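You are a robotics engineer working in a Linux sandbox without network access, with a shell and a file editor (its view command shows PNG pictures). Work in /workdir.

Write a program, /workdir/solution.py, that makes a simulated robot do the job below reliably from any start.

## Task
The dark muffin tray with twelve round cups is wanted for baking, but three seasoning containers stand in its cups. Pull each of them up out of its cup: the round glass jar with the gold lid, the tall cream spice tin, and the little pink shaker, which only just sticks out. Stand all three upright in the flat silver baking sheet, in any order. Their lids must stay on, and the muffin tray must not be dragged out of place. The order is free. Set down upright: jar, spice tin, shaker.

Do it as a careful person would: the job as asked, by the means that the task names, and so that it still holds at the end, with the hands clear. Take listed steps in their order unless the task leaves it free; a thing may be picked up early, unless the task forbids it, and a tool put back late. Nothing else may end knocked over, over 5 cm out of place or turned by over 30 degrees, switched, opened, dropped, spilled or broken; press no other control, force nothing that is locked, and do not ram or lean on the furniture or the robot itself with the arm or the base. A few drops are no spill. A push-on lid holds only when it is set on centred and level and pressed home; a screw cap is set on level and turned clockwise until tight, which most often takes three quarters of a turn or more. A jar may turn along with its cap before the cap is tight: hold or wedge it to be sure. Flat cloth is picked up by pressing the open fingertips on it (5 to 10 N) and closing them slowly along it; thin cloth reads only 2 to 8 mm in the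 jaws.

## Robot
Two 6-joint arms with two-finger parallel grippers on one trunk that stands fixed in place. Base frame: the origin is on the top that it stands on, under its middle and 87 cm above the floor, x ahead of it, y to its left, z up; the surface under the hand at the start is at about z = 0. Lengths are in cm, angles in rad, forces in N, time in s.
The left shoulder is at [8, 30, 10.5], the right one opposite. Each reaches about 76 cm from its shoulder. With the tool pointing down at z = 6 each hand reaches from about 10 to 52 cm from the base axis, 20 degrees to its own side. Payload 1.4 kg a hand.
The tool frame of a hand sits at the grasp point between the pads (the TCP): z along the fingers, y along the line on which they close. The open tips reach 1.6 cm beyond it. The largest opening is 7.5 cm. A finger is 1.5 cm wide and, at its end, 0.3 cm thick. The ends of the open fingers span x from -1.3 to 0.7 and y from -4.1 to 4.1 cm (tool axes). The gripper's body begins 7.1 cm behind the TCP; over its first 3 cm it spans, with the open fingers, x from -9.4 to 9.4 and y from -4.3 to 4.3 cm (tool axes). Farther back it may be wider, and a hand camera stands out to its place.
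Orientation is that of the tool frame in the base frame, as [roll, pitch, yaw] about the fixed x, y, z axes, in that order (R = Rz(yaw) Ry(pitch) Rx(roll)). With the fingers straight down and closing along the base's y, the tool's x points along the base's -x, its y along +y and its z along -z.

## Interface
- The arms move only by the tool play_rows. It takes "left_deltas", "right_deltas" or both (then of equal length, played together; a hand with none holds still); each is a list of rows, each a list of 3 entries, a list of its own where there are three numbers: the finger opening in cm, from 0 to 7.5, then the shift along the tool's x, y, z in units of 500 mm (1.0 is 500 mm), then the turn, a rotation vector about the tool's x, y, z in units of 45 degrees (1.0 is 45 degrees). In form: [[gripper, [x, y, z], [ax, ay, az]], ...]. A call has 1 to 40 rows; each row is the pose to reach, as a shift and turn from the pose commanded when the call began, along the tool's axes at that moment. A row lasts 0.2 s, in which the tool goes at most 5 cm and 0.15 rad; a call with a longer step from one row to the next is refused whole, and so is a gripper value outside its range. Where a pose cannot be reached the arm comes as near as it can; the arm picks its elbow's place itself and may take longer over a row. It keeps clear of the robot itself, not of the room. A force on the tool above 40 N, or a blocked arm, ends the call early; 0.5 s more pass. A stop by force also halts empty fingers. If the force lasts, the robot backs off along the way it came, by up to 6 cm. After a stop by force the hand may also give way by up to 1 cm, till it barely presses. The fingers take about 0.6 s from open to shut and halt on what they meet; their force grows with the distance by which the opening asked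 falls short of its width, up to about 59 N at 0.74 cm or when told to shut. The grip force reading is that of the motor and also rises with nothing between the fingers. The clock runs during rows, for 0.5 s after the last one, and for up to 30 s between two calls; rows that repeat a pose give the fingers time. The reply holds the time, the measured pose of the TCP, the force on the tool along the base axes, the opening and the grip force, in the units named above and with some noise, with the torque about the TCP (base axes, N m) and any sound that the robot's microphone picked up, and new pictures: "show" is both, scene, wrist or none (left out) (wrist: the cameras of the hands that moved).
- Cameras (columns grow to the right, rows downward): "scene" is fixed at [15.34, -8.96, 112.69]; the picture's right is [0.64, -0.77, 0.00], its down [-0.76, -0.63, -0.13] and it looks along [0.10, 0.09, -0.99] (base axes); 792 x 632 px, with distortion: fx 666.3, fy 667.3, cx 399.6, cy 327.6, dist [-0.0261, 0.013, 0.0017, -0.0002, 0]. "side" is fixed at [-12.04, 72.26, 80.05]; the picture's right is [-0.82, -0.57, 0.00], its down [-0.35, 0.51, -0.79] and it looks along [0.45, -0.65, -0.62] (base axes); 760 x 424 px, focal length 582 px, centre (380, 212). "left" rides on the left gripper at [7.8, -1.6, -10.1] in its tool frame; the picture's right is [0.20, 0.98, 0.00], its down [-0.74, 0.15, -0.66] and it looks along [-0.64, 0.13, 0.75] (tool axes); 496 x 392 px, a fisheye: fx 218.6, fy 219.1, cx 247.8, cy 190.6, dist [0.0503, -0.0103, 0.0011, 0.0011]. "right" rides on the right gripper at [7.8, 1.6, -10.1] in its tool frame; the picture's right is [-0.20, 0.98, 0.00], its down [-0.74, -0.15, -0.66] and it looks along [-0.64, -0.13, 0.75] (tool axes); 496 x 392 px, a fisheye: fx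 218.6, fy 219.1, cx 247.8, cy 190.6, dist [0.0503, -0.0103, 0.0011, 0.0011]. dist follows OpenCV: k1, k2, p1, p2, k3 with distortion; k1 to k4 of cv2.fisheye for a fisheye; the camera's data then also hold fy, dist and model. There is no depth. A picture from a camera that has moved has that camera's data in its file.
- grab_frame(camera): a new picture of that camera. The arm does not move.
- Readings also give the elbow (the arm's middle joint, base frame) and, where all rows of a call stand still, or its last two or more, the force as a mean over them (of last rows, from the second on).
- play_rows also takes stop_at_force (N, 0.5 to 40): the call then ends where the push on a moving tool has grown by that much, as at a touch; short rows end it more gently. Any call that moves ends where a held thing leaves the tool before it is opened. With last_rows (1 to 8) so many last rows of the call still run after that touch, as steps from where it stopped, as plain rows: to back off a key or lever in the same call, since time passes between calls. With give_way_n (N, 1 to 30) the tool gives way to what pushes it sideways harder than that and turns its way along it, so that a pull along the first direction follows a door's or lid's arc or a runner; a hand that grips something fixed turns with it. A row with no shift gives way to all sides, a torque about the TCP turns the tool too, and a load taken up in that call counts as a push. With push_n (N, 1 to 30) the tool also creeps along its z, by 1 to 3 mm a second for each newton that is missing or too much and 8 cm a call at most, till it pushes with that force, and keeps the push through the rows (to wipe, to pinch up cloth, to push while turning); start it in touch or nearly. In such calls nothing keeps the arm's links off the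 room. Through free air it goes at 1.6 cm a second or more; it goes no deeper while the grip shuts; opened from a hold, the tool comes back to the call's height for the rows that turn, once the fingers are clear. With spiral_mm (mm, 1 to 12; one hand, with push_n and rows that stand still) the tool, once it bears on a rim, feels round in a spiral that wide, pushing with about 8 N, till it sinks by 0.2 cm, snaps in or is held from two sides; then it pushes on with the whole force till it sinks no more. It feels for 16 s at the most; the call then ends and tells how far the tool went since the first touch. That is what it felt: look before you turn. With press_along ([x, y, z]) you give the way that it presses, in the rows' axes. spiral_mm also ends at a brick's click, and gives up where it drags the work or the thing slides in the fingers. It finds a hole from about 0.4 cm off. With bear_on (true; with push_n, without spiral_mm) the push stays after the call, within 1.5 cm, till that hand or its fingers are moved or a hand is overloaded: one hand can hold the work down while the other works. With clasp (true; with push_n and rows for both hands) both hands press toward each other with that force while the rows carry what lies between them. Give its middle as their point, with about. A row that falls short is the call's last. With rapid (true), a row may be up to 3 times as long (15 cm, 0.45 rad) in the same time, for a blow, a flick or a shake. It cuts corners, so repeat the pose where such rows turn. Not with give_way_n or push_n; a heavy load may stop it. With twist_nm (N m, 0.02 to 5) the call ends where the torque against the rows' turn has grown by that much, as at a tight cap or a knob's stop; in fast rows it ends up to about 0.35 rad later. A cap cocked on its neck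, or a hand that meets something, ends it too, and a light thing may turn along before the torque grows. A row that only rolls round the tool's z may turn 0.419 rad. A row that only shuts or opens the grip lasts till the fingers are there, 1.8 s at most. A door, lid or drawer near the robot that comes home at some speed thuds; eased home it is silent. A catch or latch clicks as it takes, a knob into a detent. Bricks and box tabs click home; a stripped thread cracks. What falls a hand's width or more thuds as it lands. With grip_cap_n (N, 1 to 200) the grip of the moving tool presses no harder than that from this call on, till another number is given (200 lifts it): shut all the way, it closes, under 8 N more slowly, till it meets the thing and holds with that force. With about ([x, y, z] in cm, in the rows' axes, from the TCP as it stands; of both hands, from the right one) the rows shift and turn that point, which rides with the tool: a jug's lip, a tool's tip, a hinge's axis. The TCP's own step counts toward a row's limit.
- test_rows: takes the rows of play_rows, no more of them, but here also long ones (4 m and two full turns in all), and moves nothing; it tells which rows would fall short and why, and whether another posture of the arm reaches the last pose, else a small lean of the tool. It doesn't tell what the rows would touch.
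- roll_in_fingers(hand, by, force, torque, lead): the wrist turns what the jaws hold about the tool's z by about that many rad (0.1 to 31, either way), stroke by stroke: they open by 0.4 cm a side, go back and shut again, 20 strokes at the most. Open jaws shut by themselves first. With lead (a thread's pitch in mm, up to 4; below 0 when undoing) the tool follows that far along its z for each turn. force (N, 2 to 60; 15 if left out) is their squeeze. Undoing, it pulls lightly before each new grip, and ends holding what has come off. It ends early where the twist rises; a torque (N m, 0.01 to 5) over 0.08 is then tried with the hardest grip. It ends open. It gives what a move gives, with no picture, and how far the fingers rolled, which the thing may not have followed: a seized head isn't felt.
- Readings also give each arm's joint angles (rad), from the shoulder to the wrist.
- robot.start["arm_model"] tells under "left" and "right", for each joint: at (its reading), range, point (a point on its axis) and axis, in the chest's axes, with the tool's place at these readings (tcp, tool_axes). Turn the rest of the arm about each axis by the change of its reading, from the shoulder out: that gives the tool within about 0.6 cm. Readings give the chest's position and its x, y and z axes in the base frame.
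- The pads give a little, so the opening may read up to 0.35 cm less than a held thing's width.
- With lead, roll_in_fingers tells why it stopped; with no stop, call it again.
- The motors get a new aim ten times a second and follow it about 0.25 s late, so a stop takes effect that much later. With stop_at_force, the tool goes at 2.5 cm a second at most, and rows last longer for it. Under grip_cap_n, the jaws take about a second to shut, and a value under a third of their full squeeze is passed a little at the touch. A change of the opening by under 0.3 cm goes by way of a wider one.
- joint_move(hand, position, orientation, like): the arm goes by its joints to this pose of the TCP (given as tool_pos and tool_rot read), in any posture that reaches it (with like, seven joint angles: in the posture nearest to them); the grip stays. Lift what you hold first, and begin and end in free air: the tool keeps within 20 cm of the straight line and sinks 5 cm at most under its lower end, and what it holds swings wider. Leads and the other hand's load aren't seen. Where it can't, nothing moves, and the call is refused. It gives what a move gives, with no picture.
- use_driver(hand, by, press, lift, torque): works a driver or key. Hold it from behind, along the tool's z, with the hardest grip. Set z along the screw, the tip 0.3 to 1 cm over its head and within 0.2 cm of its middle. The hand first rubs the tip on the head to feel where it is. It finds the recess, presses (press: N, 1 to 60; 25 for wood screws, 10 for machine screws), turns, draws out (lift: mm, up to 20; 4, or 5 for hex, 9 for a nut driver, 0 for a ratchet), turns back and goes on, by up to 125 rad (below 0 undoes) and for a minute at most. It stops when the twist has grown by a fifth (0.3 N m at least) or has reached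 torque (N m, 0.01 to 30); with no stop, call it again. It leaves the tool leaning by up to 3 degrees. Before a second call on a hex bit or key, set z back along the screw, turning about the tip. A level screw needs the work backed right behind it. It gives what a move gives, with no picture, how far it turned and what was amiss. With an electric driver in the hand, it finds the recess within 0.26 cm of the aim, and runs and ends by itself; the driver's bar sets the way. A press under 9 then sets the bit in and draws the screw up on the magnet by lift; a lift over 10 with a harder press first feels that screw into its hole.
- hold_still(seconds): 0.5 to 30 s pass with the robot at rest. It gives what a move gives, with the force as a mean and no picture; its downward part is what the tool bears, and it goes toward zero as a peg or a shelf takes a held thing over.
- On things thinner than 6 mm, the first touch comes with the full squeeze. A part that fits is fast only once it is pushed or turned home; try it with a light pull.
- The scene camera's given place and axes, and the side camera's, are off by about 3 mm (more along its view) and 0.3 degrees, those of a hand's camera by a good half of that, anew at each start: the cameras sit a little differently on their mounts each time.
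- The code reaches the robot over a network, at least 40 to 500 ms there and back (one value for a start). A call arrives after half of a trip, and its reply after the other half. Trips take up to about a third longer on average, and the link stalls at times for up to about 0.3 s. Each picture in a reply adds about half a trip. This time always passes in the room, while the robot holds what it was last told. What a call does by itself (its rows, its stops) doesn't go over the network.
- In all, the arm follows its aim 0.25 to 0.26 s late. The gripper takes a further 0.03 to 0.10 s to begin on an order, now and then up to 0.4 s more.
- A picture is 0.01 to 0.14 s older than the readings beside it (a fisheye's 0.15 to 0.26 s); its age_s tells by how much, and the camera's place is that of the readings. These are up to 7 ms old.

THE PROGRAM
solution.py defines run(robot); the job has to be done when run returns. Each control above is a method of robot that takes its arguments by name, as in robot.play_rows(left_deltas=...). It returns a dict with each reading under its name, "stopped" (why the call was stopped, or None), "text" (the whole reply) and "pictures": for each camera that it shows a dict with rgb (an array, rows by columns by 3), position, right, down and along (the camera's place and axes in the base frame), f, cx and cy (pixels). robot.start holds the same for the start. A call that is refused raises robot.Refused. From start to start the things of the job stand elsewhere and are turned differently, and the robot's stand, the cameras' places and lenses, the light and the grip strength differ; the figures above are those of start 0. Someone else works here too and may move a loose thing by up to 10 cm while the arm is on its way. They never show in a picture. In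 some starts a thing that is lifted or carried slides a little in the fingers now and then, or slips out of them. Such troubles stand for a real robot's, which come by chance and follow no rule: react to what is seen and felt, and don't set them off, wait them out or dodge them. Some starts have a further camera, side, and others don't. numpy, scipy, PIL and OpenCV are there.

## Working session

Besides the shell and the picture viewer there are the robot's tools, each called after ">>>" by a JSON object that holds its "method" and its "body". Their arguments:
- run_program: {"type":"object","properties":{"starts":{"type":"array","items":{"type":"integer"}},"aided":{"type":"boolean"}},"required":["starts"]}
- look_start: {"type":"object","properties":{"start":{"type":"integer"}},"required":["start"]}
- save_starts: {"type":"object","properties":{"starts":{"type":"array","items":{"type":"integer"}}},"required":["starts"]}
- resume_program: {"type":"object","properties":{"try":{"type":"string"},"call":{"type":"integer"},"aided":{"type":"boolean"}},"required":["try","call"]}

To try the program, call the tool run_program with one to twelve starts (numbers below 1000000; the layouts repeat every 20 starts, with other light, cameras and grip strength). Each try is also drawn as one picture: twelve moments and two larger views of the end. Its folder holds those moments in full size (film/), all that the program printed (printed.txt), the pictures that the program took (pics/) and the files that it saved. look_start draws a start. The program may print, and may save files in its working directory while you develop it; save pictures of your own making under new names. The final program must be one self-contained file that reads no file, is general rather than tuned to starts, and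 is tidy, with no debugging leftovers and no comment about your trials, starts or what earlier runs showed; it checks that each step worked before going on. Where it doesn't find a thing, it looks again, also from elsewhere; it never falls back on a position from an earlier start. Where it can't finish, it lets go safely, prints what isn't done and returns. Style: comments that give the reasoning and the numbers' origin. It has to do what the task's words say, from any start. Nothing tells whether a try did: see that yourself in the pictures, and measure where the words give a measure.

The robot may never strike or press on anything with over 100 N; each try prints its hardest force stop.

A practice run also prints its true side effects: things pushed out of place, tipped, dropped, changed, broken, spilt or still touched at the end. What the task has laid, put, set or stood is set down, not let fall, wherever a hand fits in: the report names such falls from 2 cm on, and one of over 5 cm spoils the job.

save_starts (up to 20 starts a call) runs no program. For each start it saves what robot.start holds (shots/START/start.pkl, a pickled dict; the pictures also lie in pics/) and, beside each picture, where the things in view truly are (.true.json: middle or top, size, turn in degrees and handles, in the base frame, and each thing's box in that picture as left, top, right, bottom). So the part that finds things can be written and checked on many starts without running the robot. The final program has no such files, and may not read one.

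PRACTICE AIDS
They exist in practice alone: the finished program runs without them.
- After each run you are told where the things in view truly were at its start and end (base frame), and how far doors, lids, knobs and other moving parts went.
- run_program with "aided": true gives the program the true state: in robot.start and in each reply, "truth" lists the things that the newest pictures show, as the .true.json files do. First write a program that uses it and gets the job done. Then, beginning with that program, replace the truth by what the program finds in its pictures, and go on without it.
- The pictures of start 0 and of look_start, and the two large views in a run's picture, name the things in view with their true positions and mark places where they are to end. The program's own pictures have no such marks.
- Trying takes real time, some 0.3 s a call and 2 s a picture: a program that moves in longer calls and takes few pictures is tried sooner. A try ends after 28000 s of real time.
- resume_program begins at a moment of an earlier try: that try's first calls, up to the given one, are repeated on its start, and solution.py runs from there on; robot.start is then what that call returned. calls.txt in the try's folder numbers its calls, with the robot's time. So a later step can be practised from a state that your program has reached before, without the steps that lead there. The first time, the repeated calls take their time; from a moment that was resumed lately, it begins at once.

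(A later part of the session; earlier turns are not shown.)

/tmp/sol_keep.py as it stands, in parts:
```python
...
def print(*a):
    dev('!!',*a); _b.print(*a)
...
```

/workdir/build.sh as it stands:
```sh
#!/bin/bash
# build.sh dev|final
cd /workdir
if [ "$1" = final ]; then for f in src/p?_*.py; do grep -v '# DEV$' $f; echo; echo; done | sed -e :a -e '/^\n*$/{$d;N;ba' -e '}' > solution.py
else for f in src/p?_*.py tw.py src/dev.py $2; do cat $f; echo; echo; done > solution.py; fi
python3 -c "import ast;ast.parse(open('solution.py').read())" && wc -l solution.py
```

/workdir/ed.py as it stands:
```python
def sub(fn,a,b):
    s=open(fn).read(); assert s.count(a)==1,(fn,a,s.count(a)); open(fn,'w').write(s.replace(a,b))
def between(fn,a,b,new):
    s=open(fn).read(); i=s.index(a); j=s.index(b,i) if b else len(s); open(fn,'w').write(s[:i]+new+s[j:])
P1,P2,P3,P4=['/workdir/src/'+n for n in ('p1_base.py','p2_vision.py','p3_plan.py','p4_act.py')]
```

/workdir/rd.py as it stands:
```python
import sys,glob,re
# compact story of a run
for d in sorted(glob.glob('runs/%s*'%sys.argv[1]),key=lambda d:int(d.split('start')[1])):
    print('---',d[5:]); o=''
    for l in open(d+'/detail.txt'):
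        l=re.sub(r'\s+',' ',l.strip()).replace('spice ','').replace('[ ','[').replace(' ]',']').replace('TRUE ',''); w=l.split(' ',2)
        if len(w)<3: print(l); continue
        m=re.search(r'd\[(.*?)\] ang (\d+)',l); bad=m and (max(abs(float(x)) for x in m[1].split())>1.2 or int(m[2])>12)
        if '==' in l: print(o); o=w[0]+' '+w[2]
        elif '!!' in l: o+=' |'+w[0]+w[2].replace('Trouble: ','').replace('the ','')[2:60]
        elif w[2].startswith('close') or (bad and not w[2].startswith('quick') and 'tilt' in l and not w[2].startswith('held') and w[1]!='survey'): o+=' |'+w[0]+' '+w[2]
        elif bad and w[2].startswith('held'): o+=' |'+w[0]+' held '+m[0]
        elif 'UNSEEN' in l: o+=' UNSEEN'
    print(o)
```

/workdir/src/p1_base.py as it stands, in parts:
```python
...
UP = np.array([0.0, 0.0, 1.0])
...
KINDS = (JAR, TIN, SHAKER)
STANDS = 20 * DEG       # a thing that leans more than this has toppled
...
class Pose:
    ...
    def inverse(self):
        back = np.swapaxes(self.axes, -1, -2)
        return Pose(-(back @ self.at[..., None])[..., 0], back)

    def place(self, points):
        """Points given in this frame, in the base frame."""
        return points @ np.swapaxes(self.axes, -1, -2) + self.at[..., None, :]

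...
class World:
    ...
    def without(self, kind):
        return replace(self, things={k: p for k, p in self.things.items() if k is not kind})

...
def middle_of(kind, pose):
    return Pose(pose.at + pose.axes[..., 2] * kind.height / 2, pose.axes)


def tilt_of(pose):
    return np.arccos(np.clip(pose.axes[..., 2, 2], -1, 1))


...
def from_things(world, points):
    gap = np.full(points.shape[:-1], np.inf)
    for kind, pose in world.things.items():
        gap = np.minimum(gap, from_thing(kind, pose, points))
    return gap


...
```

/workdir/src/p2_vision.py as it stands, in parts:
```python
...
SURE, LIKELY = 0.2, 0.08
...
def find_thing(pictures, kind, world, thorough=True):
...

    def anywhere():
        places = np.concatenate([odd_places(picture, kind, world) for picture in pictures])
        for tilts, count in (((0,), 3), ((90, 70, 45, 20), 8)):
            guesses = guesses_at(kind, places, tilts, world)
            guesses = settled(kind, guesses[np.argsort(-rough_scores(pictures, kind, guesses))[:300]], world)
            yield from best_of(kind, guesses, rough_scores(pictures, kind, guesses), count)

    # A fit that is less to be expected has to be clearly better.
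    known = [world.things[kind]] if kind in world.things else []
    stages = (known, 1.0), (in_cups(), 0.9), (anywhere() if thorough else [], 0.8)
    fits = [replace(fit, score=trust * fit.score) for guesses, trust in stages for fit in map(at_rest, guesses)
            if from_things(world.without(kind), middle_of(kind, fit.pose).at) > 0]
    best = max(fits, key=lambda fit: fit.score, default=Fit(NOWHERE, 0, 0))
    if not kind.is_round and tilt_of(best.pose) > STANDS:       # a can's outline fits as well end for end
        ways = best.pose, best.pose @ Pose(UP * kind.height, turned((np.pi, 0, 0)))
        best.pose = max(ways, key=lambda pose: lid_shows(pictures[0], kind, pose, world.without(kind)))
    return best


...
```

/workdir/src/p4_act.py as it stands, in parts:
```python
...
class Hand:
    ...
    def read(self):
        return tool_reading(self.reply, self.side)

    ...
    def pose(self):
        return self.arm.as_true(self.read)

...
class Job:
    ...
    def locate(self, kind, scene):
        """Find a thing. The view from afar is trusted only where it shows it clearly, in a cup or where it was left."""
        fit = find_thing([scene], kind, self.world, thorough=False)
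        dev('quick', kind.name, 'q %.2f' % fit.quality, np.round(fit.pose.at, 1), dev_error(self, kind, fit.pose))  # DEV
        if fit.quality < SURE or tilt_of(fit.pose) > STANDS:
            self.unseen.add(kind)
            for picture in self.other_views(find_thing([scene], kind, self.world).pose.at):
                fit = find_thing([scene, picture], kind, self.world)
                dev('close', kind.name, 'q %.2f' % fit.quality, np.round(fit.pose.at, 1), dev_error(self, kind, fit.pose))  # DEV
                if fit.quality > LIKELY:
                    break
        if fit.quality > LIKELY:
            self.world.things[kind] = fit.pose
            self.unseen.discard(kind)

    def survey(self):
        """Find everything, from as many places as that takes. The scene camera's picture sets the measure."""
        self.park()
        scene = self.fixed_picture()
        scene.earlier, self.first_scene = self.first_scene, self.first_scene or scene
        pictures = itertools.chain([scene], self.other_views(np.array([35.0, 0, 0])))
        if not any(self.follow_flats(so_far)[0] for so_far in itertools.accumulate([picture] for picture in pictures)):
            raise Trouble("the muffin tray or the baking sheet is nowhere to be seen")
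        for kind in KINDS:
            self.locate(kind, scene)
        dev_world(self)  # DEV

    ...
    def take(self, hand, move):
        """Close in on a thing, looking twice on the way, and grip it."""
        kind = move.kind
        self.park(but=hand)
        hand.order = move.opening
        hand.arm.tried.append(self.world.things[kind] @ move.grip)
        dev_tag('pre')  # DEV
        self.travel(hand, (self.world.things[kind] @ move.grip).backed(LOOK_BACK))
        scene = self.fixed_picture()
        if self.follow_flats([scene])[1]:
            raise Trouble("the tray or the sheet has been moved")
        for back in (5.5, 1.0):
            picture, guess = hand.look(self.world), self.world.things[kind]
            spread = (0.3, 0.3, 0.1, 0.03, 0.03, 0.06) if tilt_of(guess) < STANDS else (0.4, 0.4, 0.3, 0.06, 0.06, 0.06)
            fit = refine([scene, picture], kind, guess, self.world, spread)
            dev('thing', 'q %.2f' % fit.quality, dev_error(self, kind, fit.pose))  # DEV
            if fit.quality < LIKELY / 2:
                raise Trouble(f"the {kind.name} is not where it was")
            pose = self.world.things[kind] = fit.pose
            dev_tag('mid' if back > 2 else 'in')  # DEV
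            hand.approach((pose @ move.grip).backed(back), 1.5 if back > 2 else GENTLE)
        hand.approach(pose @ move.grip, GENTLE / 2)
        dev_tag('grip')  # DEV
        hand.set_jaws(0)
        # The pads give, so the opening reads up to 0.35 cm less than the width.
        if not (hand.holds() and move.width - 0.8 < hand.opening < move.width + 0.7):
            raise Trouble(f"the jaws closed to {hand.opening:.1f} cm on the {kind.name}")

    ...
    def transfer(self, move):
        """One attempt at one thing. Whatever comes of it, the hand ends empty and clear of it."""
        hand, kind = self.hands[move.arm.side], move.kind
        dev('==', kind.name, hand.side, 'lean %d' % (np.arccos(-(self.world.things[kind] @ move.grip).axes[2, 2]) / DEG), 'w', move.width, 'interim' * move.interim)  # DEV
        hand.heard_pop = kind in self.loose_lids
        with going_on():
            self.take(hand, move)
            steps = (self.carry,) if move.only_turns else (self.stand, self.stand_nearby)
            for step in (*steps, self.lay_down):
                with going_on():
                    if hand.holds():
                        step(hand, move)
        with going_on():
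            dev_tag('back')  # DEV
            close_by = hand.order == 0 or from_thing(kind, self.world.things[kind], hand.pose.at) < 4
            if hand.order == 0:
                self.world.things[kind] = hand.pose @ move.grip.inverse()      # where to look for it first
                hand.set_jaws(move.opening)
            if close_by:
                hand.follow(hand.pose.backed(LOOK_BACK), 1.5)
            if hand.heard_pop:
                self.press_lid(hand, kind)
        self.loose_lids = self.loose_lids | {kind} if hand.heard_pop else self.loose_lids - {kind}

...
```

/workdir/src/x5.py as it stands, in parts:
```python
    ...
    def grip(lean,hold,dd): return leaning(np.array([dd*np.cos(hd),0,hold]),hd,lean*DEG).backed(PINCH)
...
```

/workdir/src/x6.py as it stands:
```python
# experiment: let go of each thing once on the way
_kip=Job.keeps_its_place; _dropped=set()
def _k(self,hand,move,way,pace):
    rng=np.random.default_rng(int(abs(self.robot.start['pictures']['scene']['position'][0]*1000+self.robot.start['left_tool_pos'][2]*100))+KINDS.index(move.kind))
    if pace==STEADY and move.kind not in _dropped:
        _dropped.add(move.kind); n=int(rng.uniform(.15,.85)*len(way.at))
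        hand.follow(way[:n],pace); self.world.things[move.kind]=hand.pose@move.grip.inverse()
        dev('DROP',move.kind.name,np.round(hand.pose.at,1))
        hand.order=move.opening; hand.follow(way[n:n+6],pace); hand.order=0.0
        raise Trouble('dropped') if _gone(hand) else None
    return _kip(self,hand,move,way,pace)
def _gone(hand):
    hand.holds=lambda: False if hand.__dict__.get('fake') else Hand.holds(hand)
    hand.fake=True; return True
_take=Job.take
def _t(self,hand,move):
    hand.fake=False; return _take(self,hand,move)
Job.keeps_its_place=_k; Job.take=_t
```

```bash
cd /workdir && grep -E '==|look|thing q|!!|DROP|close' runs/026_start137/detail.txt | cut -c1-140 | head -90; echo; grep -E '==|look|thing q|!!|DROP|close' runs/026_start134/detail.txt | cut -c1-140 | sed -n 14,48p; grep -B8 -A3 refused runs/026_start135/detail.txt | cut -c1-170
```

```text
  5 over   look 0.93 [ 0.04 -0.48  0.21] [-0.7 -0.8  3.6]
  8 over   look 0.92 [-0.6  -0.05  0.2 ] [ 0.5 -2.3  0.5]
  8 over   == spice tin left lean 29 w 3.5 
 12 pre    look 0.90 [0.25 0.46 0.04] [-0.1 -0.6 -0.2]
 12 pre    thing q 0.37 TRUE d[ 0.1 -0.1  0.1] ang 0 (tilt 0)
 14 mid    look 0.92 [-0.01  0.   -0.03] [-0.1 -0.1 -0.2]
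 14 mid    thing q 0.41 TRUE d[-0.  -0.1  0.2] ang 0 (tilt 0)
 20 carry  DROP spice tin [20.8 14.1 12.1]
 21 carry  !! Trouble: dropped.
 27 survey look 0.98 [-0.14 -0.05 -0.1 ] [-0.1 -0.   0.2]
 27 survey close spice tin q 0.46 [19.3 12.4  5.1] TRUE d[ 0.1 -0.1  0.1] ang 1 (tilt 89)
 27 survey == jar left lean 45 w 6.2 
 30 pre    look 0.94 [-0.06 -0.12 -0.01] [-0.1 -0.2 -0.1]
 30 pre    thing q 0.36 TRUE d[ 0.  -0.  -0.1] ang 1 (tilt 2)
 32 mid    look 0.94 [-0.03  0.01  0.02] [ 0. -0. -0.]
 32 mid    thing q 0.38 TRUE d[ 0.1 -0.  -0.2] ang 1 (tilt 2)
 38 carry  DROP jar [39.5  7.6 10.9]
 39 carry  !! Trouble: dropped.
 45 survey look 0.93 [ 0.11 -0.02  0.01] [ 0.  -0.1  0.3]
 45 survey close jar q 0.13 [20.5  3.8  6.1] TRUE d[-19.6   3.5  -0.3] ang 66 (tilt 0)
 47 survey look 0.91 [-0.1  -0.11  0.02] [-0.1  0.  -0.2]
 47 survey close spice tin q 0.05 [38.   5.5  3.3] TRUE d[17.9 -2.4  3. ] ang 88 (tilt 89)
 48 survey close spice tin q 0.06 [38.4  4.5  3.3] TRUE d[18.2 -3.2  3. ] ang 90 (tilt 89)
 50 survey look 0.91 [ 0.11  0.05 -0.06] [ 0.2 -0.1  0.2]
 50 survey close spice tin q -0.03 [38.2  5.1  3.3] TRUE d[18.1 -2.7  3. ] ang 90 (tilt 89)
 51 survey close spice tin q 0.12 [41.9  4.3  3.5] TRUE d[20.3 -3.7  3. ] ang 90 (tilt 89)
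 51 survey == jar left lean 16 w 6.2 
 54 pre    look 0.95 [ 0.12 -0.04 -0.05] [-0.1  0.   0. ]
 54 pre    thing q -0.01 TRUE d[-18.6   4.4  -0.8] ang 67 (tilt 0)
 54 pre    !! Trouble: the jar is not where it was.
 58 survey look 0.95 [-0.03  0.03  0.01] [-0. -0. -0.]
 58 survey close jar q 0.28 [20.5  3.3  6.2] TRUE d[-19.3   3.4  -2.1] ang 90 (tilt 0)
 60 survey look 0.93 [-0.14 -0.1   0.08] [-0.1  0.  -0.2]
 60 survey close spice tin q 0.06 [38.   5.5  3.3] TRUE d[17.8 -2.4  3. ] ang 88 (tilt 89)
 61 survey close spice tin q 0.06 [38.4  4.5  3.3] TRUE d[18.2 -3.2  3. ] ang 91 (tilt 89)
 63 survey look 0.94 [ 0.09  0.05 -0.05] [ 0.1 -0.1  0.2]
 63 survey close spice tin q 0.01 [38.   5.4  3.3] TRUE d[17.7 -2.4  3. ] ang 90 (tilt 89)
 64 survey close spice tin q 0.13 [41.9  4.3  3.4] TRUE d[20.4 -3.6  2.9] ang 90 (tilt 89)
 64 survey == jar left lean 53 w 6.2 
 67 pre    look 0.81 [ 0.09 -0.18  0.07] [-0.2 -0.2 -0.1]
 67 pre    thing q 0.12 TRUE d[-19.1   3.   -2.1] ang 87 (tilt 0)
 69 mid    look 0.84 [-0.03  0.08 -0.03] [0.1 0.1 0.1]
 69 mid    thing q 0.03 TRUE d[-19.2   3.1  -1.8] ang 85 (tilt 0)
 69 mid    !! Trouble: the jar is not where it was.
 75 survey look 0.94 [-0.06 -0.05 -0.03] [ 0.   0.  -0.1]
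 75 survey close jar q 0.24 [20.6  2.9  6. ] TRUE d[-19.2   3.1  -2.2] ang 88 (tilt 0)
 77 survey look 0.92 [-0.07 -0.08  0.04] [-0.  -0.1 -0.1]
 77 survey close spice tin q 0.04 [38.   5.4  3.6] TRUE d[18.3 -3.   3.2] ang 82 (tilt 89)
 78 survey close spice tin q 0.06 [38.5  4.5  3.3] TRUE d[18.3 -3.2  3. ] ang 90 (tilt 89)
 80 survey look 0.94 [ 0.04  0.04 -0.05] [ 0.1 -0.1  0.3]
 80 survey close spice tin q 0.00 [38.   5.3  3.3] TRUE d[17.8 -2.5  3. ] ang 90 (tilt 89)
 81 survey close spice tin q 0.13 [41.9  4.3  3.4] TRUE d[20.4 -3.6  2.9] ang 90 (tilt 89)
 81 survey == jar left lean 38 w 6.2 
 84 pre    look 0.92 [-0.02 -0.06  0.01] [-0.1 -0.  -0.2]
 84 pre    thing q 0.10 TRUE d[-19.2   3.1  -2.3] ang 85 (tilt 0)
 86 mid    look 0.89 [ 0.01  0.13 -0.04] [0.1 0.1 0.1]
 86 mid    thing q 0.03 TRUE d[-19.2   3.2  -2.3] ang 83 (tilt 0)
 86 mid    !! Trouble: the jar is not where it was.
 91 survey look 0.94 [-0.03 -0.08  0.  ] [-0.1 -0.   0. ]
 91 survey close jar q 0.24 [20.6  2.9  6.1] TRUE d[-19.2   3.1  -2.1] ang 88 (tilt 0)
 93 survey look 0.93 [-0.02 -0.04  0.05] [ 0.1 -0.1  0.1]
 93 survey close spice tin q 0.04 [38.   5.5  3.3] TRUE d[17.8 -2.4  3. ] ang 88 (tilt 89)
 94 survey close spice tin q 0.06 [38.4  4.5  3.3] TRUE d[18.2 -3.2  3. ] ang 91 (tilt 89)
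 96 survey look 0.94 [ 0.03  0.03 -0.04] [ 0.  -0.   0.2]
 96 survey close spice tin q 0.01 [38.   5.3  3.3] TRUE d[17.8 -2.4  3. ] ang 90 (tilt 89)
 97 survey close spice tin q 0.13 [42.   4.3  3.4] TRUE d[20.4 -3.7  2.9] ang 90 (tilt 89)
 97 survey == jar left lean 39 w 6.2 
100 pre    look 0.92 [-0.    0.   -0.02] [-0.1  0.  -0.1]
100 pre    thing q 0.09 TRUE d[-19.2   3.1  -2.2] ang 85 (tilt 0)
102 mid    look 0.89 [ 0.01  0.05 -0.01] [0.1 0.1 0. ]
102 mid    thing q 0.01 TRUE d[-19.1   3.1  -2.5] ang 85 (tilt 0)
102 mid    !! Trouble: the jar is not where it was.
107 survey look 0.94 [-0.06 -0.08  0.02] [-0.1  0.  -0. ]
107 survey close jar q 0.22 [20.6  2.9  6.1] TRUE d[-19.2   3.1  -2.1] ang 88 (tilt 0)
109 survey look 0.93 [-0.09 -0.05  0.05] [ 0.1 -0.  -0.1]
109 survey close spice tin q 0.05 [37.9  5.3  3.6] TRUE d[18.2 -2.9  3.2] ang 83 (tilt 89)
110 survey close spice tin q 0.06 [38.4  4.5  3.3] TRUE d[18.2 -3.2  3. ] ang 91 (tilt 89)
112 survey look 0.94 [ 0.09  0.01 -0.02] [ 0.  -0.   0.3]
112 survey close spice tin q 0.00 [38.   5.3  3.3] TRUE d[17.8 -2.4  3. ] ang 90 (tilt 89)
113 survey close spice tin q 0.13 [42.   4.4  3.4] TRUE d[20.4 -3.6  2.9] ang 90 (tilt 89)
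113 survey == spice tin right lean 36 w 3.5 
117 pre    look 0.94 [-0.13 -0.12 -0.16] [-0.3 -0.5 -0.1]
117 pre    thing q -0.09 TRUE d[20.5 -3.8  2.9] ang 91 (tilt 89)
117 pre    !! Trouble: the spice tin is not where it was.
122 survey look 0.94 [-0.09 -0.04  0.01] [ 0.  -0.  -0.1]
122 survey close jar q 0.23 [20.6  3.   6.1] TRUE d[-19.2   3.2  -2.1] ang 88 (tilt 0)
124 survey look 0.93 [ 0.   -0.    0.02] [ 0.  -0.1  0. ]
124 survey close spice tin q 0.05 [38.1  5.2  3.4] TRUE d[18.3 -3.   3.1] ang 84 (tilt 89)
125 survey close spice tin q 0.06 [38.4  4.5  3.3] TRUE d[18.2 -3.2  3. ] ang 91 (tilt 89)
127 survey look 0.94 [ 0.04  0.03 -0.01] [0.  0.  0.1]

 30 pre    thing q 0.39 TRUE d[ 0.1 -0.1 -0.2] ang 0 (tilt 0)
 32 mid    look 0.77 [-0.03 -0.09  0.01] [ 0.1  0.1 -0.3]
 32 mid    thing q 0.41 TRUE d[ 0.1 -0.1 -0.2] ang 0 (tilt 0)
 55 survey == spice tin right lean 45 w 3.5 
 58 pre    look 0.89 [ 0.09  0.15 -0.25] [0.2 0.1 0.5]
 58 pre    thing q 0.43 TRUE d[0.  0.1 0.1] ang 0 (tilt 0)
 60 mid    look 0.86 [ 0.01 -0.03  0.01] [0.1 0.2 0.1]
 60 mid    thing q 0.24 TRUE d[0.  0.1 0.2] ang 0 (tilt 0)
 66 carry  DROP spice tin [42.5 -1.9  9.6]
 67 carry  !! Trouble: dropped.
 71 survey == spice tin left lean 29 w 3.5 
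 74 pre    look 0.88 [-0.33 -0.13 -0.18] [ 0.5 -0.4  0. ]
 74 pre    thing q -0.26 TRUE d[1.5 0.3 2.2] ang 65 (tilt 64)
 74 pre    !! Trouble: the spice tin is not where it was.
 76 survey == spice tin right lean 44 w 3.5 
 79 pre    look 0.86 [ 0.09 -0.18 -0.04] [-0.1 -0.1 -0.2]
 79 pre    thing q -0.06 TRUE d[1.4 0.8 2.4] ang 65 (tilt 64)
 79 pre    !! Trouble: the spice tin is not where it was.
 81 survey == spice tin left lean 44 w 3.5 
 84 pre    look 0.81 [ 0.03 -0.08 -0.18] [ 0.6 -0.5  0.1]
 84 pre    thing q -0.12 TRUE d[1.4 0.9 2.4] ang 65 (tilt 64)
 84 pre    !! Trouble: the spice tin is not where it was.
 86 survey == spice tin left lean 29 w 3.5 
 89 pre    look 0.89 [-0.09 -0.02  0.16] [ 0.  -0.4  0.1]
 89 pre    thing q -0.23 TRUE d[1.5 0.4 2.4] ang 65 (tilt 64)
 89 pre    !! Trouble: the spice tin is not where it was.
 91 survey == shaker left lean 35 w 2.8 
 94 pre    look 0.80 [ 0.15  0.1  -0.06] [0.1 0.3 0.2]
 94 pre    thing q 0.35 TRUE d[0.  0.  0.1] ang 0 (tilt 0)
 96 mid    look 0.72 [-0.1 -0.1 -0. ] [-0.   0.  -0.2]
 96 mid    thing q 0.26 TRUE d[0.  0.  0.1] ang 0 (tilt 0)
102 carry  DROP shaker [25.4 28.7  7.3]
103 carry  !! Trouble: dropped.
109 survey look 0.69 [ 0.37 -0.22  0.04] [-0.7 -0.6 -0. ]
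109 survey close shaker q 0.53 [27.4 31.3  2.1] TRUE d[-0.  -0.3  0. ] ang 1 (tilt 89)
124 down   r t520 [18.9 13.3  5.3] err [0.09 0.02 0.31] 0.7 F [-0.8, 0.3, 3.2] op 4.95 g 55.8  
125 down   held [0.2 1.6 3.6] tilt 8 TRUE d[-0.4  0.1  0.7] ang 1 (tilt 8)
126 down   r t524 [18.9 13.2  5.1] err [-0.03 -0.05 -0.22] 0.6 F [-0.2, -2.7, 0.6] op 7.5 g 0.1  
127 back   r t525 [17.3 13.4  6.7] err [ 5.25 -0.35 -5.64] 0.5 F [0.6, -3.0, -1.9] op 7.5 g 0.0  
128 back   r t526 [17.3 13.4  6.7] err [ 5.24 -0.34 -5.59] 0.5 F [0.6, -1.6, -1.3] op 7.5 g 0.0  
129 back   r t527 [17.3 13.4  6.7] err [ 5.24 -0.31 -5.61] 0.5 F [0.8, -1.8, -1.5] op 7.5 g 0.0  
130 back   r t528 [17.3 13.4  6.7] err [ 5.24 -0.31 -5.61] 0.5 F [0.6, -1.4, -0.4] op 7.5 g 0.2  
131 back   r t529 [17.3 13.4  6.7] err [ 5.24 -0.31 -5.6 ] 0.5 F [0.8, -1.6, -1.0] op 7.5 g 0.1  
131 back   !! Trouble: a move was refused: row 1 steps farther than a row can; nothing moved.
132 survey r t539 [ 29.  -39.8  16.3] err [-0.12 -0.1  -0.7 ] 0.8 F [2.5, -1.4, 0.0] op 7.5 g 0.1  
133 survey r t545 [ 10.6 -57.3  22.7] err [-0.23  0.34 -0.26] 0.4 F [0.7, -2.9, 3.0] op 7.5 g 0.1  
134 survey quick jar q 0.54 [29.5 16.7  0.4] TRUE d[-0.3  0.1 -0. ] ang 0 (tilt 0)
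```

```bash
cd /workdir && export OMP_NUM_THREADS=1; cat > /tmp/e.py <<'E'
import sys; sys.path.insert(0,'/workdir')
from ed import *
sub(P2,'''    # A fit that is less to be expected has to be clearly better.
''','''    def has_room(pose):
        """Its axis keeps its half width from the other things, give or take what two fits may err by."""
        radius = min(kind.half)
        axis = pose.place(np.outer(np.linspace(radius, kind.height - radius, 5), UP))
        return from_things(world.without(kind), axis).min() > radius - 1

    # A fit that is less to be expected has to be clearly better.
''')
sub(P2,'''for fit in map(at_rest, guesses)
            if from_things(world.without(kind), middle_of(kind, fit.pose).at) > 0]
''','''for fit in map(at_rest, guesses)
            if has_room(fit.pose)]
''')
sub(P4,'''        if fit.quality < SURE or tilt_of(fit.pose) > STANDS:
''','''        lost = kind in self.unseen and kind in self.world.things
        if lost or fit.quality < SURE or tilt_of(fit.pose) > STANDS:
''')
sub(P4,'''        """Find a thing. The view from afar is trusted only where it shows it clearly, in a cup or where it was left."""
''','''        """Find a thing. The view from afar will do only if it shows it clearly, in a cup or where it was set down."""
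''')
sub(P4,'''            if fit.quality < LIKELY / 2:
''','''            if fit.quality < LIKELY / 2:
                self.unseen.add(kind)
''')
sub(P4,'''                self.world.things[kind] = hand.pose @ move.grip.inverse()      # where to look for it first
''','''                self.unseen.add(kind)
                self.world.things[kind] = hand.pose @ move.grip.inverse()      # where to look for it first
''')
sub(P4,'''        for kind in KINDS:
            self.locate(kind, scene)
''','''        for kind in sorted(KINDS, key=lambda kind: kind in self.unseen):       # lest a lost one be taken for another
            self.locate(kind, scene)
''')
E
python3 /tmp/e.py && ./build.sh dev src/x6.py; grep -n "unseen" src/p4_act.py
```

```text
1830 solution.py
176:        self.unseen, self.loose_lids = set(KINDS), set()
190:        way = None if self.unseen else route(arm, now, goal, FULL_OPENING, self.world)[1]
249:        lost = kind in self.unseen and kind in self.world.things
251:            self.unseen.add(kind)
259:            self.unseen.discard(kind)
269:        for kind in sorted(KINDS, key=lambda kind: kind in self.unseen):       # lest a lost one be taken for another
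292:                self.unseen.add(kind)
429:                self.unseen.add(kind)
449:        return [kind for kind in KINDS if kind in self.unseen or not is_done(kind, self.world)]
460:        while move := self.next_move([k for k in self.left_to_do() if k not in self.unseen and attempts[k] < ATTEMPTS]):
480:        print(f"Not done: the {kind.name} " + ("is not to be found." if kind in job.unseen else "does not stand on the baking sheet."))
```

>>> {"method": "run_program", "body": {"starts": [134,137,138,140,142,146], "aided": true}}

```text
start 134: the program ran to its end; ended at 752 s after 179 calls; force stops 0; side effects: flower tin tipped; flower tin/cap on the floor; flower tin/cap was pushed out of place; flower tin/cap came off; flower tin was dropped, not set down; flower tin/cap was dropped, not set down; picture: runs/027_start134/film.png
truly, at the start (base frame, cm): clove jar middle [25.5, -11.0, 7.9], turned 180.0 degrees; baking sheet top [38.5, 30.2, 0.4], turned -36.0 degrees; flowered spice tin middle [42.0, -19.0, 7.5], turned -180.0 degrees; salt shaker middle [33.7, -3.0, 2.5], turned 180.0 degrees; spice tin lid middle [42.0, -19.0, 12.4], turned -180.0 degrees; baking tray middle [38.5, 30.2, 0.9], turned -36.0 degrees; muffin tin middle [33.7, -15.0, 1.6], turned -90.0 degrees; clove jar lid middle [25.7, -11.0, 12.4], turned 180.0 degrees; salt shaker lid middle [33.7, -3.0, 4.9], turned 180.0 degrees
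truly, at the end (base frame, cm): clove jar middle [37.8, 31.2, 5.3], turned -119.0 degrees; baking sheet top [38.5, 30.2, 0.4], turned -36.0 degrees; salt shaker middle [25.3, 29.2, 2.5], turned -125.0 degrees; salt shaker lid middle [25.3, 29.2, 4.9], turned -125.0 degrees; clove jar lid middle [37.8, 31.2, 9.8], turned -119.0 degrees
Trouble: dropped.
Trouble: dropped.
Trouble: dropped.
Trouble: the spice tin is not where it was.
Trouble: the spice tin is not where it was.
Trouble: the lid of the spice tin can't be pressed.
Not done: the spice tin is not to be found.
Not done: the lid of the spice tin has come loose.

start 137: the program ran to its end; ended at 498 s after 150 calls; force stops 0; side effects: none; picture: runs/027_start137/film.png
truly, at the start (base frame, cm): clove jar middle [38.7, 11.0, 7.9], turned 0.0 degrees; baking sheet top [36.8, -28.6, 0.4], turned 136.0 degrees; flowered spice tin middle [22.2, 19.0, 7.5], turned 0.0 degrees; salt shaker middle [30.5, 3.0, 2.5], turned 0.0 degrees; baking tray middle [36.8, -28.6, 0.9], turned 136.0 degrees; clove jar lid middle [38.5, 11.0, 12.4], turned 0.0 degrees; spice tin lid middle [22.2, 19.0, 12.4], turned 0.0 degrees; muffin tin middle [30.5, 15.0, 1.6], turned 90.0 degrees; salt shaker lid middle [30.5, 3.0, 4.9], turned 0.0 degrees
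truly, at the end (base frame, cm): clove jar middle [37.3, -23.0, 5.3], turned -57.0 degrees; baking sheet top [36.8, -28.6, 0.4], turned 136.0 degrees; flowered spice tin middle [26.7, -24.6, 5.0], turned 43.0 degrees; salt shaker middle [32.1, -13.8, 2.5], turned 60.0 degrees; spice tin lid middle [26.7, -24.6, 9.8], turned 43.0 degrees; baking tray middle [36.8, -28.6, 0.9], turned 136.0 degrees
Trouble: dropped.
Trouble: dropped.
Trouble: dropped.

start 138: the program ran to its end; ended at 676 s after 208 calls; force stops 0; side effects: salt pot tipped; picture: runs/027_start138/film.png
truly, at the start (base frame, cm): clove jar middle [29.1, -11.0, 7.9], turned 180.0 degrees; baking sheet top [38.7, 29.1, 0.4], turned 30.0 degrees; flowered spice tin middle [45.6, -19.0, 7.5], turned -180.0 degrees; salt shaker middle [37.3, -3.0, 2.5], turned 180.0 degrees; baking tray middle [38.7, 29.1, 0.9], turned 30.0 degrees; spice tin lid middle [45.6, -19.0, 12.4], turned -180.0 degrees; muffin tin middle [37.3, -15.0, 1.6], turned -90.0 degrees; clove jar lid middle [29.3, -11.0, 12.4], turned 180.0 degrees; salt shaker lid middle [37.3, -3.0, 4.9], turned 180.0 degrees
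truly, at the end (base frame, cm): clove jar middle [35.2, 32.3, 5.3], turned -48.0 degrees; baking sheet top [38.7, 29.1, 0.4], turned 30.0 degrees; flowered spice tin middle [31.7, 20.0, 5.0], turned -147.0 degrees; salt shaker middle [45.0, 27.5, 1.8], turned -19.0 degrees; clove jar lid middle [35.2, 32.3, 9.8], turned -48.0 degrees; spice tin lid middle [31.7, 20.0, 9.8], turned -147.0 degrees
Trouble: dropped.
Trouble: dropped.
Trouble: dropped.
Not done: the shaker does not stand on the baking sheet.

start 140: the program ran to its end; ended at 987 s after 259 calls; force stops 0; side effects: flower tin tipped; flower tin/cap was pushed out of place; flower tin/cap came off; picture: runs/027_start140/film.png
truly, at the start (base frame, cm): clove jar middle [21.8, -13.1, 7.9], turned 180.0 degrees; baking sheet top [39.0, 28.7, 0.4], turned 30.0 degrees; flowered spice tin middle [38.3, -21.1, 7.5], turned -180.0 degrees; salt shaker middle [30.0, -5.1, 2.5], turned 180.0 degrees; spice tin lid middle [38.3, -21.1, 12.4], turned -180.0 degrees; baking tray middle [39.0, 28.7, 0.9], turned 30.0 degrees; muffin tin middle [30.0, -17.1, 1.6], turned -90.0 degrees; clove jar lid middle [22.0, -13.1, 12.4], turned 180.0 degrees; salt shaker lid middle [30.0, -5.1, 4.9], turned 180.0 degrees
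truly, at the end (base frame, cm): clove jar middle [28.8, 25.3, 5.3], turned -61.0 degrees; baking sheet top [39.0, 28.7, 0.4], turned 30.0 degrees; flowered spice tin middle [39.7, 20.5, 5.0], turned -2.0 degrees; salt shaker middle [38.4, 30.5, 2.5], turned 120.0 degrees; clove jar lid middle [28.8, 25.3, 9.8], turned -61.0 degrees; salt shaker lid middle [38.4, 30.5, 4.9], turned 120.0 degrees; spice tin lid middle [24.6, 22.1, 0.7], turned 128.0 degrees
Trouble: the jar has slid down too far to be carried on.
Trouble: dropped.
Trouble: dropped.
Trouble: dropped.
Trouble: the lid of the spice tin can't be pressed.
Trouble: the right hand was stopped: stopped in row 7 (right hand): the held thing left the tool; the commanded pose is now the measured one.
Trouble: the lid of the spice tin can't be pressed.
Not done: the lid of the spice tin has come loose.

start 142: the program ran to its end; ended at 676 s after 179 calls; force stops 0; side effects: salt pot tipped; picture: runs/027_start142/film.png
truly, at the start (base frame, cm): clove jar middle [44.0, 11.0, 7.9], turned 0.0 degrees; baking sheet top [30.9, -26.0, 0.4], turned -100.0 degrees; flowered spice tin middle [27.5, 19.0, 7.5], turned 0.0 degrees; salt shaker middle [35.8, 3.0, 2.5], turned 0.0 degrees; baking tray middle [30.9, -26.0, 0.9], turned -100.0 degrees; spice tin lid middle [27.5, 19.0, 12.4], turned 0.0 degrees; clove jar lid middle [43.8, 11.0, 12.4], turned 0.0 degrees; muffin tin middle [35.8, 15.0, 1.6], turned 90.0 degrees; salt shaker lid middle [35.8, 3.0, 4.9], turned 0.0 degrees
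truly, at the end (base frame, cm): clove jar middle [37.4, -16.4, 5.3], turned -89.0 degrees; baking sheet top [30.9, -26.0, 0.4], turned -100.0 degrees; flowered spice tin middle [26.7, -22.5, 5.0], turned 79.0 degrees; salt shaker middle [26.0, -11.7, 1.8], turned -118.0 degrees; spice tin lid middle [26.7, -22.5, 9.8], turned 79.0 degrees; baking tray middle [30.9, -26.0, 0.9], turned -100.0 degrees
Trouble: dropped.
Trouble: dropped.
Trouble: dropped.
Trouble: the shaker is not where it was.
Trouble: the shaker is not where it was.
Trouble: the shaker is not where it was.
Not done: the shaker does not stand on the baking sheet.

start 146: the program ran to its end; ended at 468 s after 165 calls; force stops 0; side effects: salt pot tipped; flower tin/cap was pushed out of place; muffin tin was pushed out of place; flower tin/cap came off; picture: runs/027_start146/film.png
truly, at the start (base frame, cm): clove jar middle [32.4, -6.0, 7.9], turned 180.0 degrees; baking sheet top [36.9, 30.0, 0.4], turned -8.0 degrees; flowered spice tin middle [48.9, -14.0, 7.5], turned -180.0 degrees; salt shaker middle [40.6, 2.0, 2.5], turned 180.0 degrees; baking tray middle [36.9, 30.0, 0.9], turned -8.0 degrees; spice tin lid middle [48.9, -14.0, 12.4], turned -180.0 degrees; muffin tin middle [40.6, -10.0, 1.6], turned -90.0 degrees; clove jar lid middle [32.6, -6.0, 12.4], turned 180.0 degrees; salt shaker lid middle [40.6, 2.0, 4.9], turned 180.0 degrees
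truly, at the end (base frame, cm): clove jar middle [36.3, 28.3, 5.3], turned -145.0 degrees; baking sheet top [37.3, 33.2, 0.4], turned -9.0 degrees; flowered spice tin middle [24.6, 30.9, 5.2], turned -108.0 degrees; salt shaker middle [49.7, 16.2, 2.6], turned 148.0 degrees; spice tin lid middle [23.8, 26.3, 0.7], turned 161.0 degrees; clove jar lid middle [36.3, 28.3, 9.8], turned -145.0 degrees; baking tray middle [37.3, 33.2, 0.9], turned -9.0 degrees
Trouble: dropped.
Trouble: the jar has slid down too far to be carried on.
Trouble: the right hand fell short of its goal.
Trouble: dropped.
Not done: the shaker does not stand on the baking sheet.
Not done: the lid of the spice tin has come loose.
```

```bash
cd /workdir; python3 rd.py 027_start146 | cut -c1-400; grep -B32 -A14 'fell short' runs/027_start146/detail.txt | cut -c1-175
```

```text
--- 027_start146

8 == jar left lean 43 w 6.2 |21 dropped. |27 close jar q 0.28 [29.7 19.4 1.4] d[0. 0.3 -0.1] ang 5 (tilt 27)
27 == jar left lean 31 w 6.2 |39 jar has slid down too far to be carried on.
56 == tin right lean 34 w 3.5 |67 right hand fell short of its goal. |68 held d[-7.3 13.2 -0.1] ang 9 |70 held d[-7.7 13.6 0.2] ang 22 |72 held d[-7.7 13.3 0.4] ang 1
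105 == tin right lean 40 w 3.5 |146 close tin q 0.38 [24.4 30.9 0.4] d[-0. -0.1 -0.3] ang 1 (tilt 0)
146 == shaker left lean 14 w 2.8 |158 dropped. |164 close shaker q 0.25 [48.3 14.9 1.9] d[-0.2 0. 0.1] ang 5 (tilt 61) |165 Not done: shaker does not stand on baking sheet. |165 Not done: lid of tin has come loose.
 43 carry  l t178 [36.2 25.9 13.1] err [0.03 0.07 0.22] 0.7 F [-2.6, -0.3, -3.3] op 6.12 g 55.6  
 44 carry  held [ 0.2 -0.   8.9] tilt 2 TRUE d[ 0.4  0.2 -0.1] ang 2 (tilt 0)
 46 down   l t184 [35.8 25.8 10.8] err [-0.2   0.   -0.02] 0.7 F [2.3, 0.6, -0.3] op 6.12 g 56.1  
 47 down   l t186 [35.8 25.8 10.5] err [ 0.04 -0.02  0.05] 0.2 F [-0.1, 0.1, 0.5] op 6.12 g 56.1  
 48 down   l t187 [35.9 25.8 10.1] err [0.04 0.   0.03] 0.1 F [0.0, 0.8, 0.5] op 6.12 g 55.8  
 49 down   l t188 [35.8 25.8  9.7] err [-0.03  0.04  0.03] 0.1 F [0.0, -0.3, -0.5] op 6.12 g 56.0  
 50 down   l t189 [35.8 25.8  9.3] err [ 0.01 -0.02 -0.06] 0.1 F [-2.1, 0.1, -1.0] op 6.12 g 55.6  
 51 down   l t191 [36.1 25.8  9.1] err [ 0.25 -0.05  0.19] 0.8 F [0.7, -0.1, 4.7] op 6.12 g 56.2  
 52 down   held [ 0.3 -0.2  8.8] tilt 0 TRUE d[-0.1  0.2 -0.2] ang 0 (tilt 0)
 53 down   l t194 [36.1 25.7  9. ] err [ 0.01 -0.05 -0.08] 0.2 F [-0.1, 1.1, 0.8] op 7.49 g 0.0  
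 54 back   l t197 [31.5 26.4 17.7] err [ 0.14 -0.02 -0.16] 0.2 F [0.6, 1.0, -1.5] op 7.49 g 0.0  
 55 survey l t202 [10.7 57.5 23.1] err [-0.16 -0.11  0.14] 0.2 F [2.1, -1.6, -0.5] op 7.49 g 0.1  
 56 survey quick jar q 0.46 [35.9 25.3  0.4] TRUE d[-0.  -0.2 -0.1] ang 0 (tilt 0)
 56 survey quick spice tin q 0.46 [ 48.8 -13.6   3. ] TRUE d[-0.   0.1 -0. ] ang 0 (tilt 0)
 56 survey quick shaker q 0.53 [40.4  2.4  0.4] TRUE d[-0.1  0.   0. ] ang 1 (tilt 0)
 56 survey tray [40.5 -9.7] sheet [36.7 30. ] -7
 56 survey    jar  [35.9 25.3  0.4] tilt 0 TRUE d[-0.  -0.2 -0.1] ang 0 (tilt 0)
 56 survey    spice tin  [ 48.8 -13.6   3. ] tilt 0 TRUE d[-0.   0.1 -0. ] ang 0 (tilt 0)
 56 survey    shaker  [40.4  2.4  0.4] tilt 1 TRUE d[-0.1  0.   0. ] ang 1 (tilt 0)
 56 survey == spice tin right lean 34 w 3.5 
 57 pre    r t215 [ 41.8 -13.8  15. ] err [ 0.01 -0.17 -0.18] 0.2 F [-2.8, -1.9, -1.9] op 6.51 g 0.1  
 59 pre    look 0.91 [-0.12  0.06  0.15] [-0.2 -0.2  0.1]
 59 pre    thing q 0.30 TRUE d[0.1 0.1 0.1] ang 0 (tilt 0)
 60 mid    r t220 [ 44.5 -14.1  11.7] err [ 0.05 -0.03  0.09] 0.5 F [0.0, 1.1, 1.8] op 6.51 g 0.1  
 61 mid    look 0.83 [ 0.02  0.19 -0.  ] [-0.1  0.   0.1]
 61 mid    thing q 0.23 TRUE d[0.1 0.1 0.1] ang 0 (tilt 0)
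 62 in     r t223 [ 47.  -13.9   7.9] err [ 0.01 -0.06 -0.01] 0.1 F [-2.3, 0.4, 1.3] op 6.51 g 0.1  
 63 in     r t225 [ 47.5 -13.8   7.1] err [-0.13 -0.   -0.03] 0.1 F [-3.7, -1.0, -0.6] op 6.51 g 0.0  
 64 grip   r t227 [ 47.6 -13.7   7.2] err [0.13 0.14 0.09] 0.2 F [-2.0, 0.0, 2.1] op 3.43 g 55.7  
 65 lift   r t228 [ 47.6 -13.6   9.2] err [ 0.05  0.03 -0.35] 0.0 F [0.9, 2.1, -2.0] op 3.43 g 56.2  
 66 lift   held [-0.9  0.1  3.7] tilt 0 TRUE d[-0.3  0.1  0.4] ang 0 (tilt 0)
 67 carry  r t235 [26.8 11.2  8.5] err [ 1.02 -3.49 -0.34] 9.1 F [2.7, -8.7, 9.8] op 3.43 g 55.8  
 67 carry  !! Trouble: the right hand fell short of its goal.
 68 carry  held [-1.8 -0.1  5.1] tilt 28 TRUE d[-7.3 13.2 -0.1] ang 9 (tilt 18)
 69 lift   r t238 [25.9 13.9 10.8] err [-0.91  2.69  0.08] 8.1 F [3.0, 3.2, 0.7] op 3.39 g 56.2  
 70 lift   held [-1.9 -0.1  5.4] tilt 22 TRUE d[-7.7 13.6  0.2] ang 22 (tilt 0)
 70 carry  new spot [24. 12.  0.] 0
 71 carry  r t241 [23.2 10.3  9.4] err [-0.11  0.13 -0.08] 0.8 F [1.0, 2.4, 0.0] op 3.39 g 56.0  
 72 carry  held [-1.9 -0.   5.3] tilt 1 TRUE d[-7.7 13.3  0.4] ang 1 (tilt 0)
 74 lift   r t246 [23.2 10.5 11. ] err [ 0.05  0.2  -0.01] 0.6 F [0.6, 1.2, -2.6] op 3.39 g 55.6  
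 75 lift   held [-1.9 -0.   5.3] tilt 1 TRUE d[-0.3  0.5  0.4] ang 1 (tilt 0)
 75 carry  new spot [29.6  5.2  3.3] 0
 76 carry  r t249 [28.5  3.5 11. ] err [-0.08 -0.14  0.06] 0.2 F [2.0, 2.9, -0.9] op 3.39 g 56.5  
 77 carry  held [-1.8 -0.   5.3] tilt 0 TRUE d[-0.2  0.4  0.4] ang 0 (tilt 0)
 79 down   r t254 [28.6  3.7 10.4] err [ 0.01 -0.04  0.17] 0.3 F [-0.3, -0.9, 0.9] op 3.39 g 56.0  
 80 down   r t255 [28.6  3.7  9.9] err [ 0.06  0.01 -0.07] 0.1 F [-0.9, -0.2, 1.3] op 3.39 g 55.5  
 81 down   r t256 [28.6  3.7  9.5] err [-0.06  0.01 -0.03] 0.1 F [-0.8, -0.6, 1.6] op 3.39 g 55.9  
```

View /workdir/runs/027_start146/film.png

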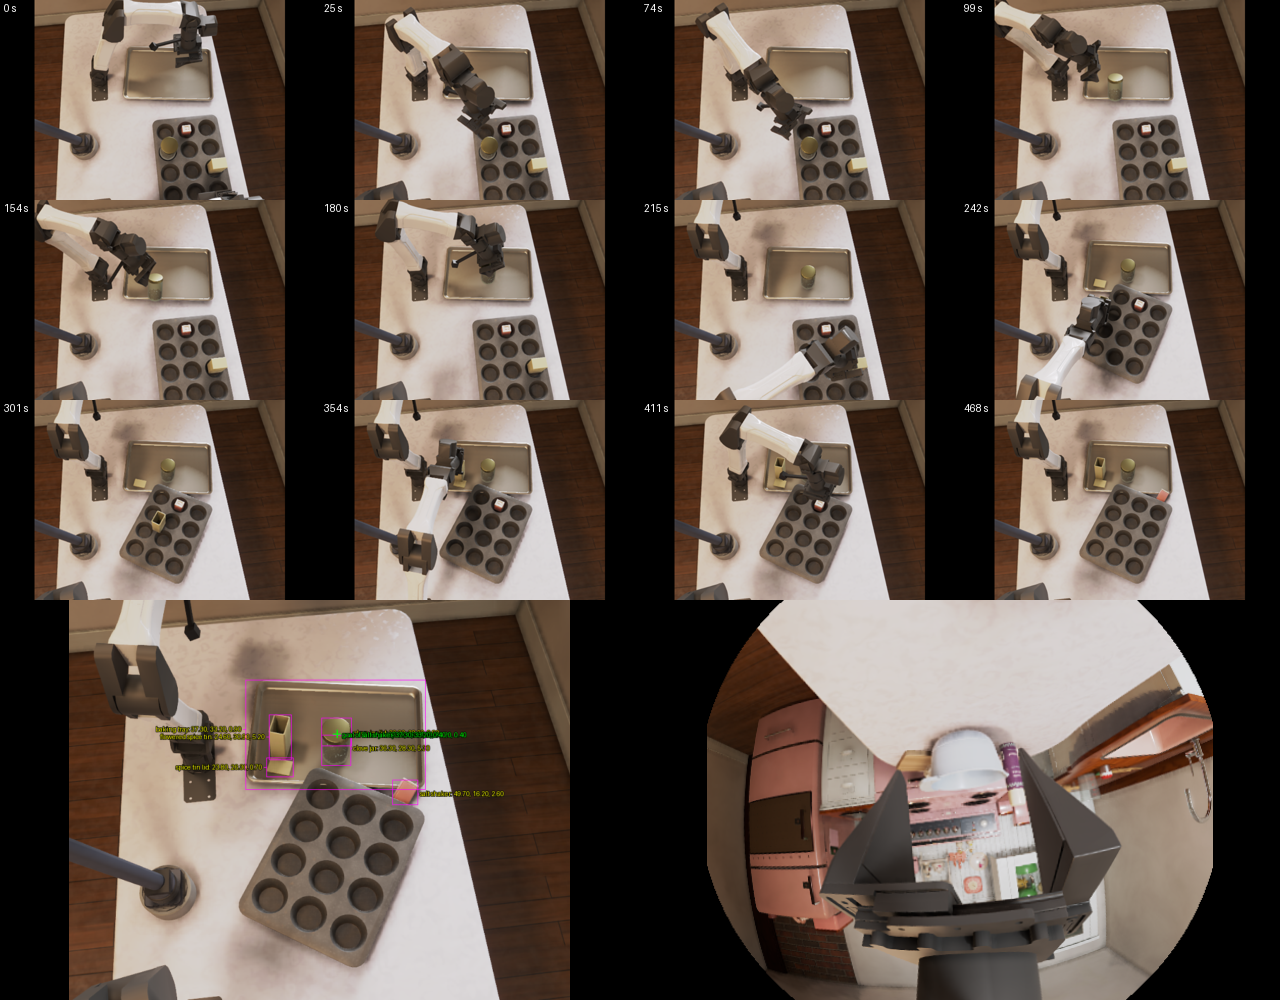

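```bash
cd /workdir && export OMP_NUM_THREADS=1; cat > t_sl2.py <<'E'
import glob,re,numpy as np,collections
ev=collections.defaultdict(list); tot=collections.Counter()
for d in sorted(sum((glob.glob('runs/%03d_*'%p) for p in range(15,40)),[])):
    try: lines=open(d+'/detail.txt').read().split('\n')
    except Exception: continue
    k=None
    for l in lines:
        if '==' in l: k=l.split('==')[1].split()[0]; last=None; tot[k]+=1; pos=[]; z0={'jar':5.0,'spice':3.9,'shaker':2.6}[k]; skip='interim' in l
        m=re.match(r'\s*\d+ (\w+)\s+[lr] t(\d+) \[(.*?)\]',l)
        if m and k: pos.append((np.array(m[3].split(),float),int(m[2])))
        m=re.match(r'\s*(\d+) (\w+)\s+held \[(.*?)\] tilt (\d+)(.*)',l)
        if m:
            z=float(m[3].split()[2]); t=int(m[4])
            if last is None and t>45: skip=True
            dz=z-(z0 if last is None else last); last=z
            if abs(dz)>0.6 and not skip and len(pos)>1: ev[k].append('%s %s dz%.1f tilt%d %s->%s'%(d[5:].replace('start',''),m[2],dz,t,np.round(pos[-2][0]).astype(int),np.round(pos[-1][0]).astype(int)))
print(tot)
for k in ev:
    print(k,len(ev[k])); print('\n'.join('   '+e for e in ev[k]))
E
python3 t_sl2.py
```

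```text
Counter({'jar': 132, 'shaker': 130, 'spice': 122})
spice 15
   016_102 lift dz1.1 tilt15 [27 19  7]->[27 19  9]
   019_134 lift dz1.7 tilt15 [ 41 -19   7]->[ 41 -19   9]
   020_134 lift dz1.9 tilt8 [ 41 -19   9]->[ 41 -19   9]
   020_24 carry dz0.8 tilt2 [42  0 10]->[35 18  8]
   020_39 lift dz2.0 tilt13 [ 37 -27   7]->[ 37 -28  10]
   020_4 lift dz2.0 tilt0 [ 42 -19   7]->[ 42 -19   9]
   023_140 lift dz4.4 tilt5 [ 38 -22  14]->[ 38 -22  14]
   023_142 lift dz4.1 tilt0 [26 20 11]->[26 19 14]
   023_146 lift dz4.0 tilt3 [ 47 -14  11]->[ 47 -14  14]
   023_149 lift dz4.1 tilt0 [24 19 11]->[24 19 14]
   024_153 carry dz0.8 tilt1 [ 45 -22  10]->[44 -3  8]
   027_134 lift dz1.0 tilt25 [ 41 -19   7]->[ 41 -19   9]
   027_140 lift dz1.7 tilt0 [ 38 -22   7]->[ 38 -22   9]
   027_140 lift dz0.7 tilt4 [ 38 -22   9]->[ 38 -22  11]
   027_146 carry dz1.4 tilt28 [ 48 -14   9]->[27 11  8]
shaker 8
   016_102 lift dz0.7 tilt1 [36  3  4]->[36  3  9]
   016_110 lift dz0.6 tilt2 [32 21  4]->[32 21  9]
   017_115 lift dz0.6 tilt2 [ 30 -17   4]->[ 30 -17   9]
   017_116 carry dz0.6 tilt2 [47 14  7]->[32 31  7]
   019_133 lift dz0.7 tilt2 [ 30 -24   4]->[ 30 -24   9]
   020_1 carry dz1.2 tilt1 [36  2  8]->[35 17  8]
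   020_5 carry dz1.1 tilt1 [ 30 -17   8]->[35  7  7]
   020_64 carry dz0.6 tilt4 [34 -3  8]->[28 19  7]
jar 16
   016_108 carry dz2.6 tilt1 [34 -6 10]->[34  1 11]
   017_110 carry dz2.5 tilt0 [30 13 11]->[40 16 11]
   017_116 lift dz2.2 tilt10 [ 26 -11  10]->[ 26 -11  10]
   019_134 lift dz2.0 tilt6 [ 26 -11  10]->[ 26 -11  10]
   020_19 carry dz2.8 tilt1 [ 21 -20  10]->[ 23 -12  11]
   020_39 carry dz0.6 tilt2 [ 30 -20  11]->[ 38 -17  11]
   020_44 carry dz4.2 tilt1 [30  9 11]->[34 19 10]
   020_64 lift dz1.7 tilt9 [ 26 -11   8]->[ 26 -11  10]
   023_140 lift dz3.5 tilt3 [ 23 -14  12]->[ 22 -14  14]
   023_142 lift dz3.8 tilt2 [44 11 12]->[44 12 14]
   023_142 carry dz2.9 tilt1 [44 12 14]->[46  5 15]
   023_146 lift dz3.6 tilt5 [33 -6 12]->[33 -5 14]
   023_149 lift dz6.0 tilt1 [42 12 12]->[42 11 14]
   024_153 lift dz1.4 tilt20 [ 22 -30   8]->[ 22 -30  10]
   027_140 lift dz2.1 tilt10 [ 22 -14   8]->[ 22 -14  10]
   027_146 carry dz4.2 tilt12 [30 21  9]->[34 26 10]
```

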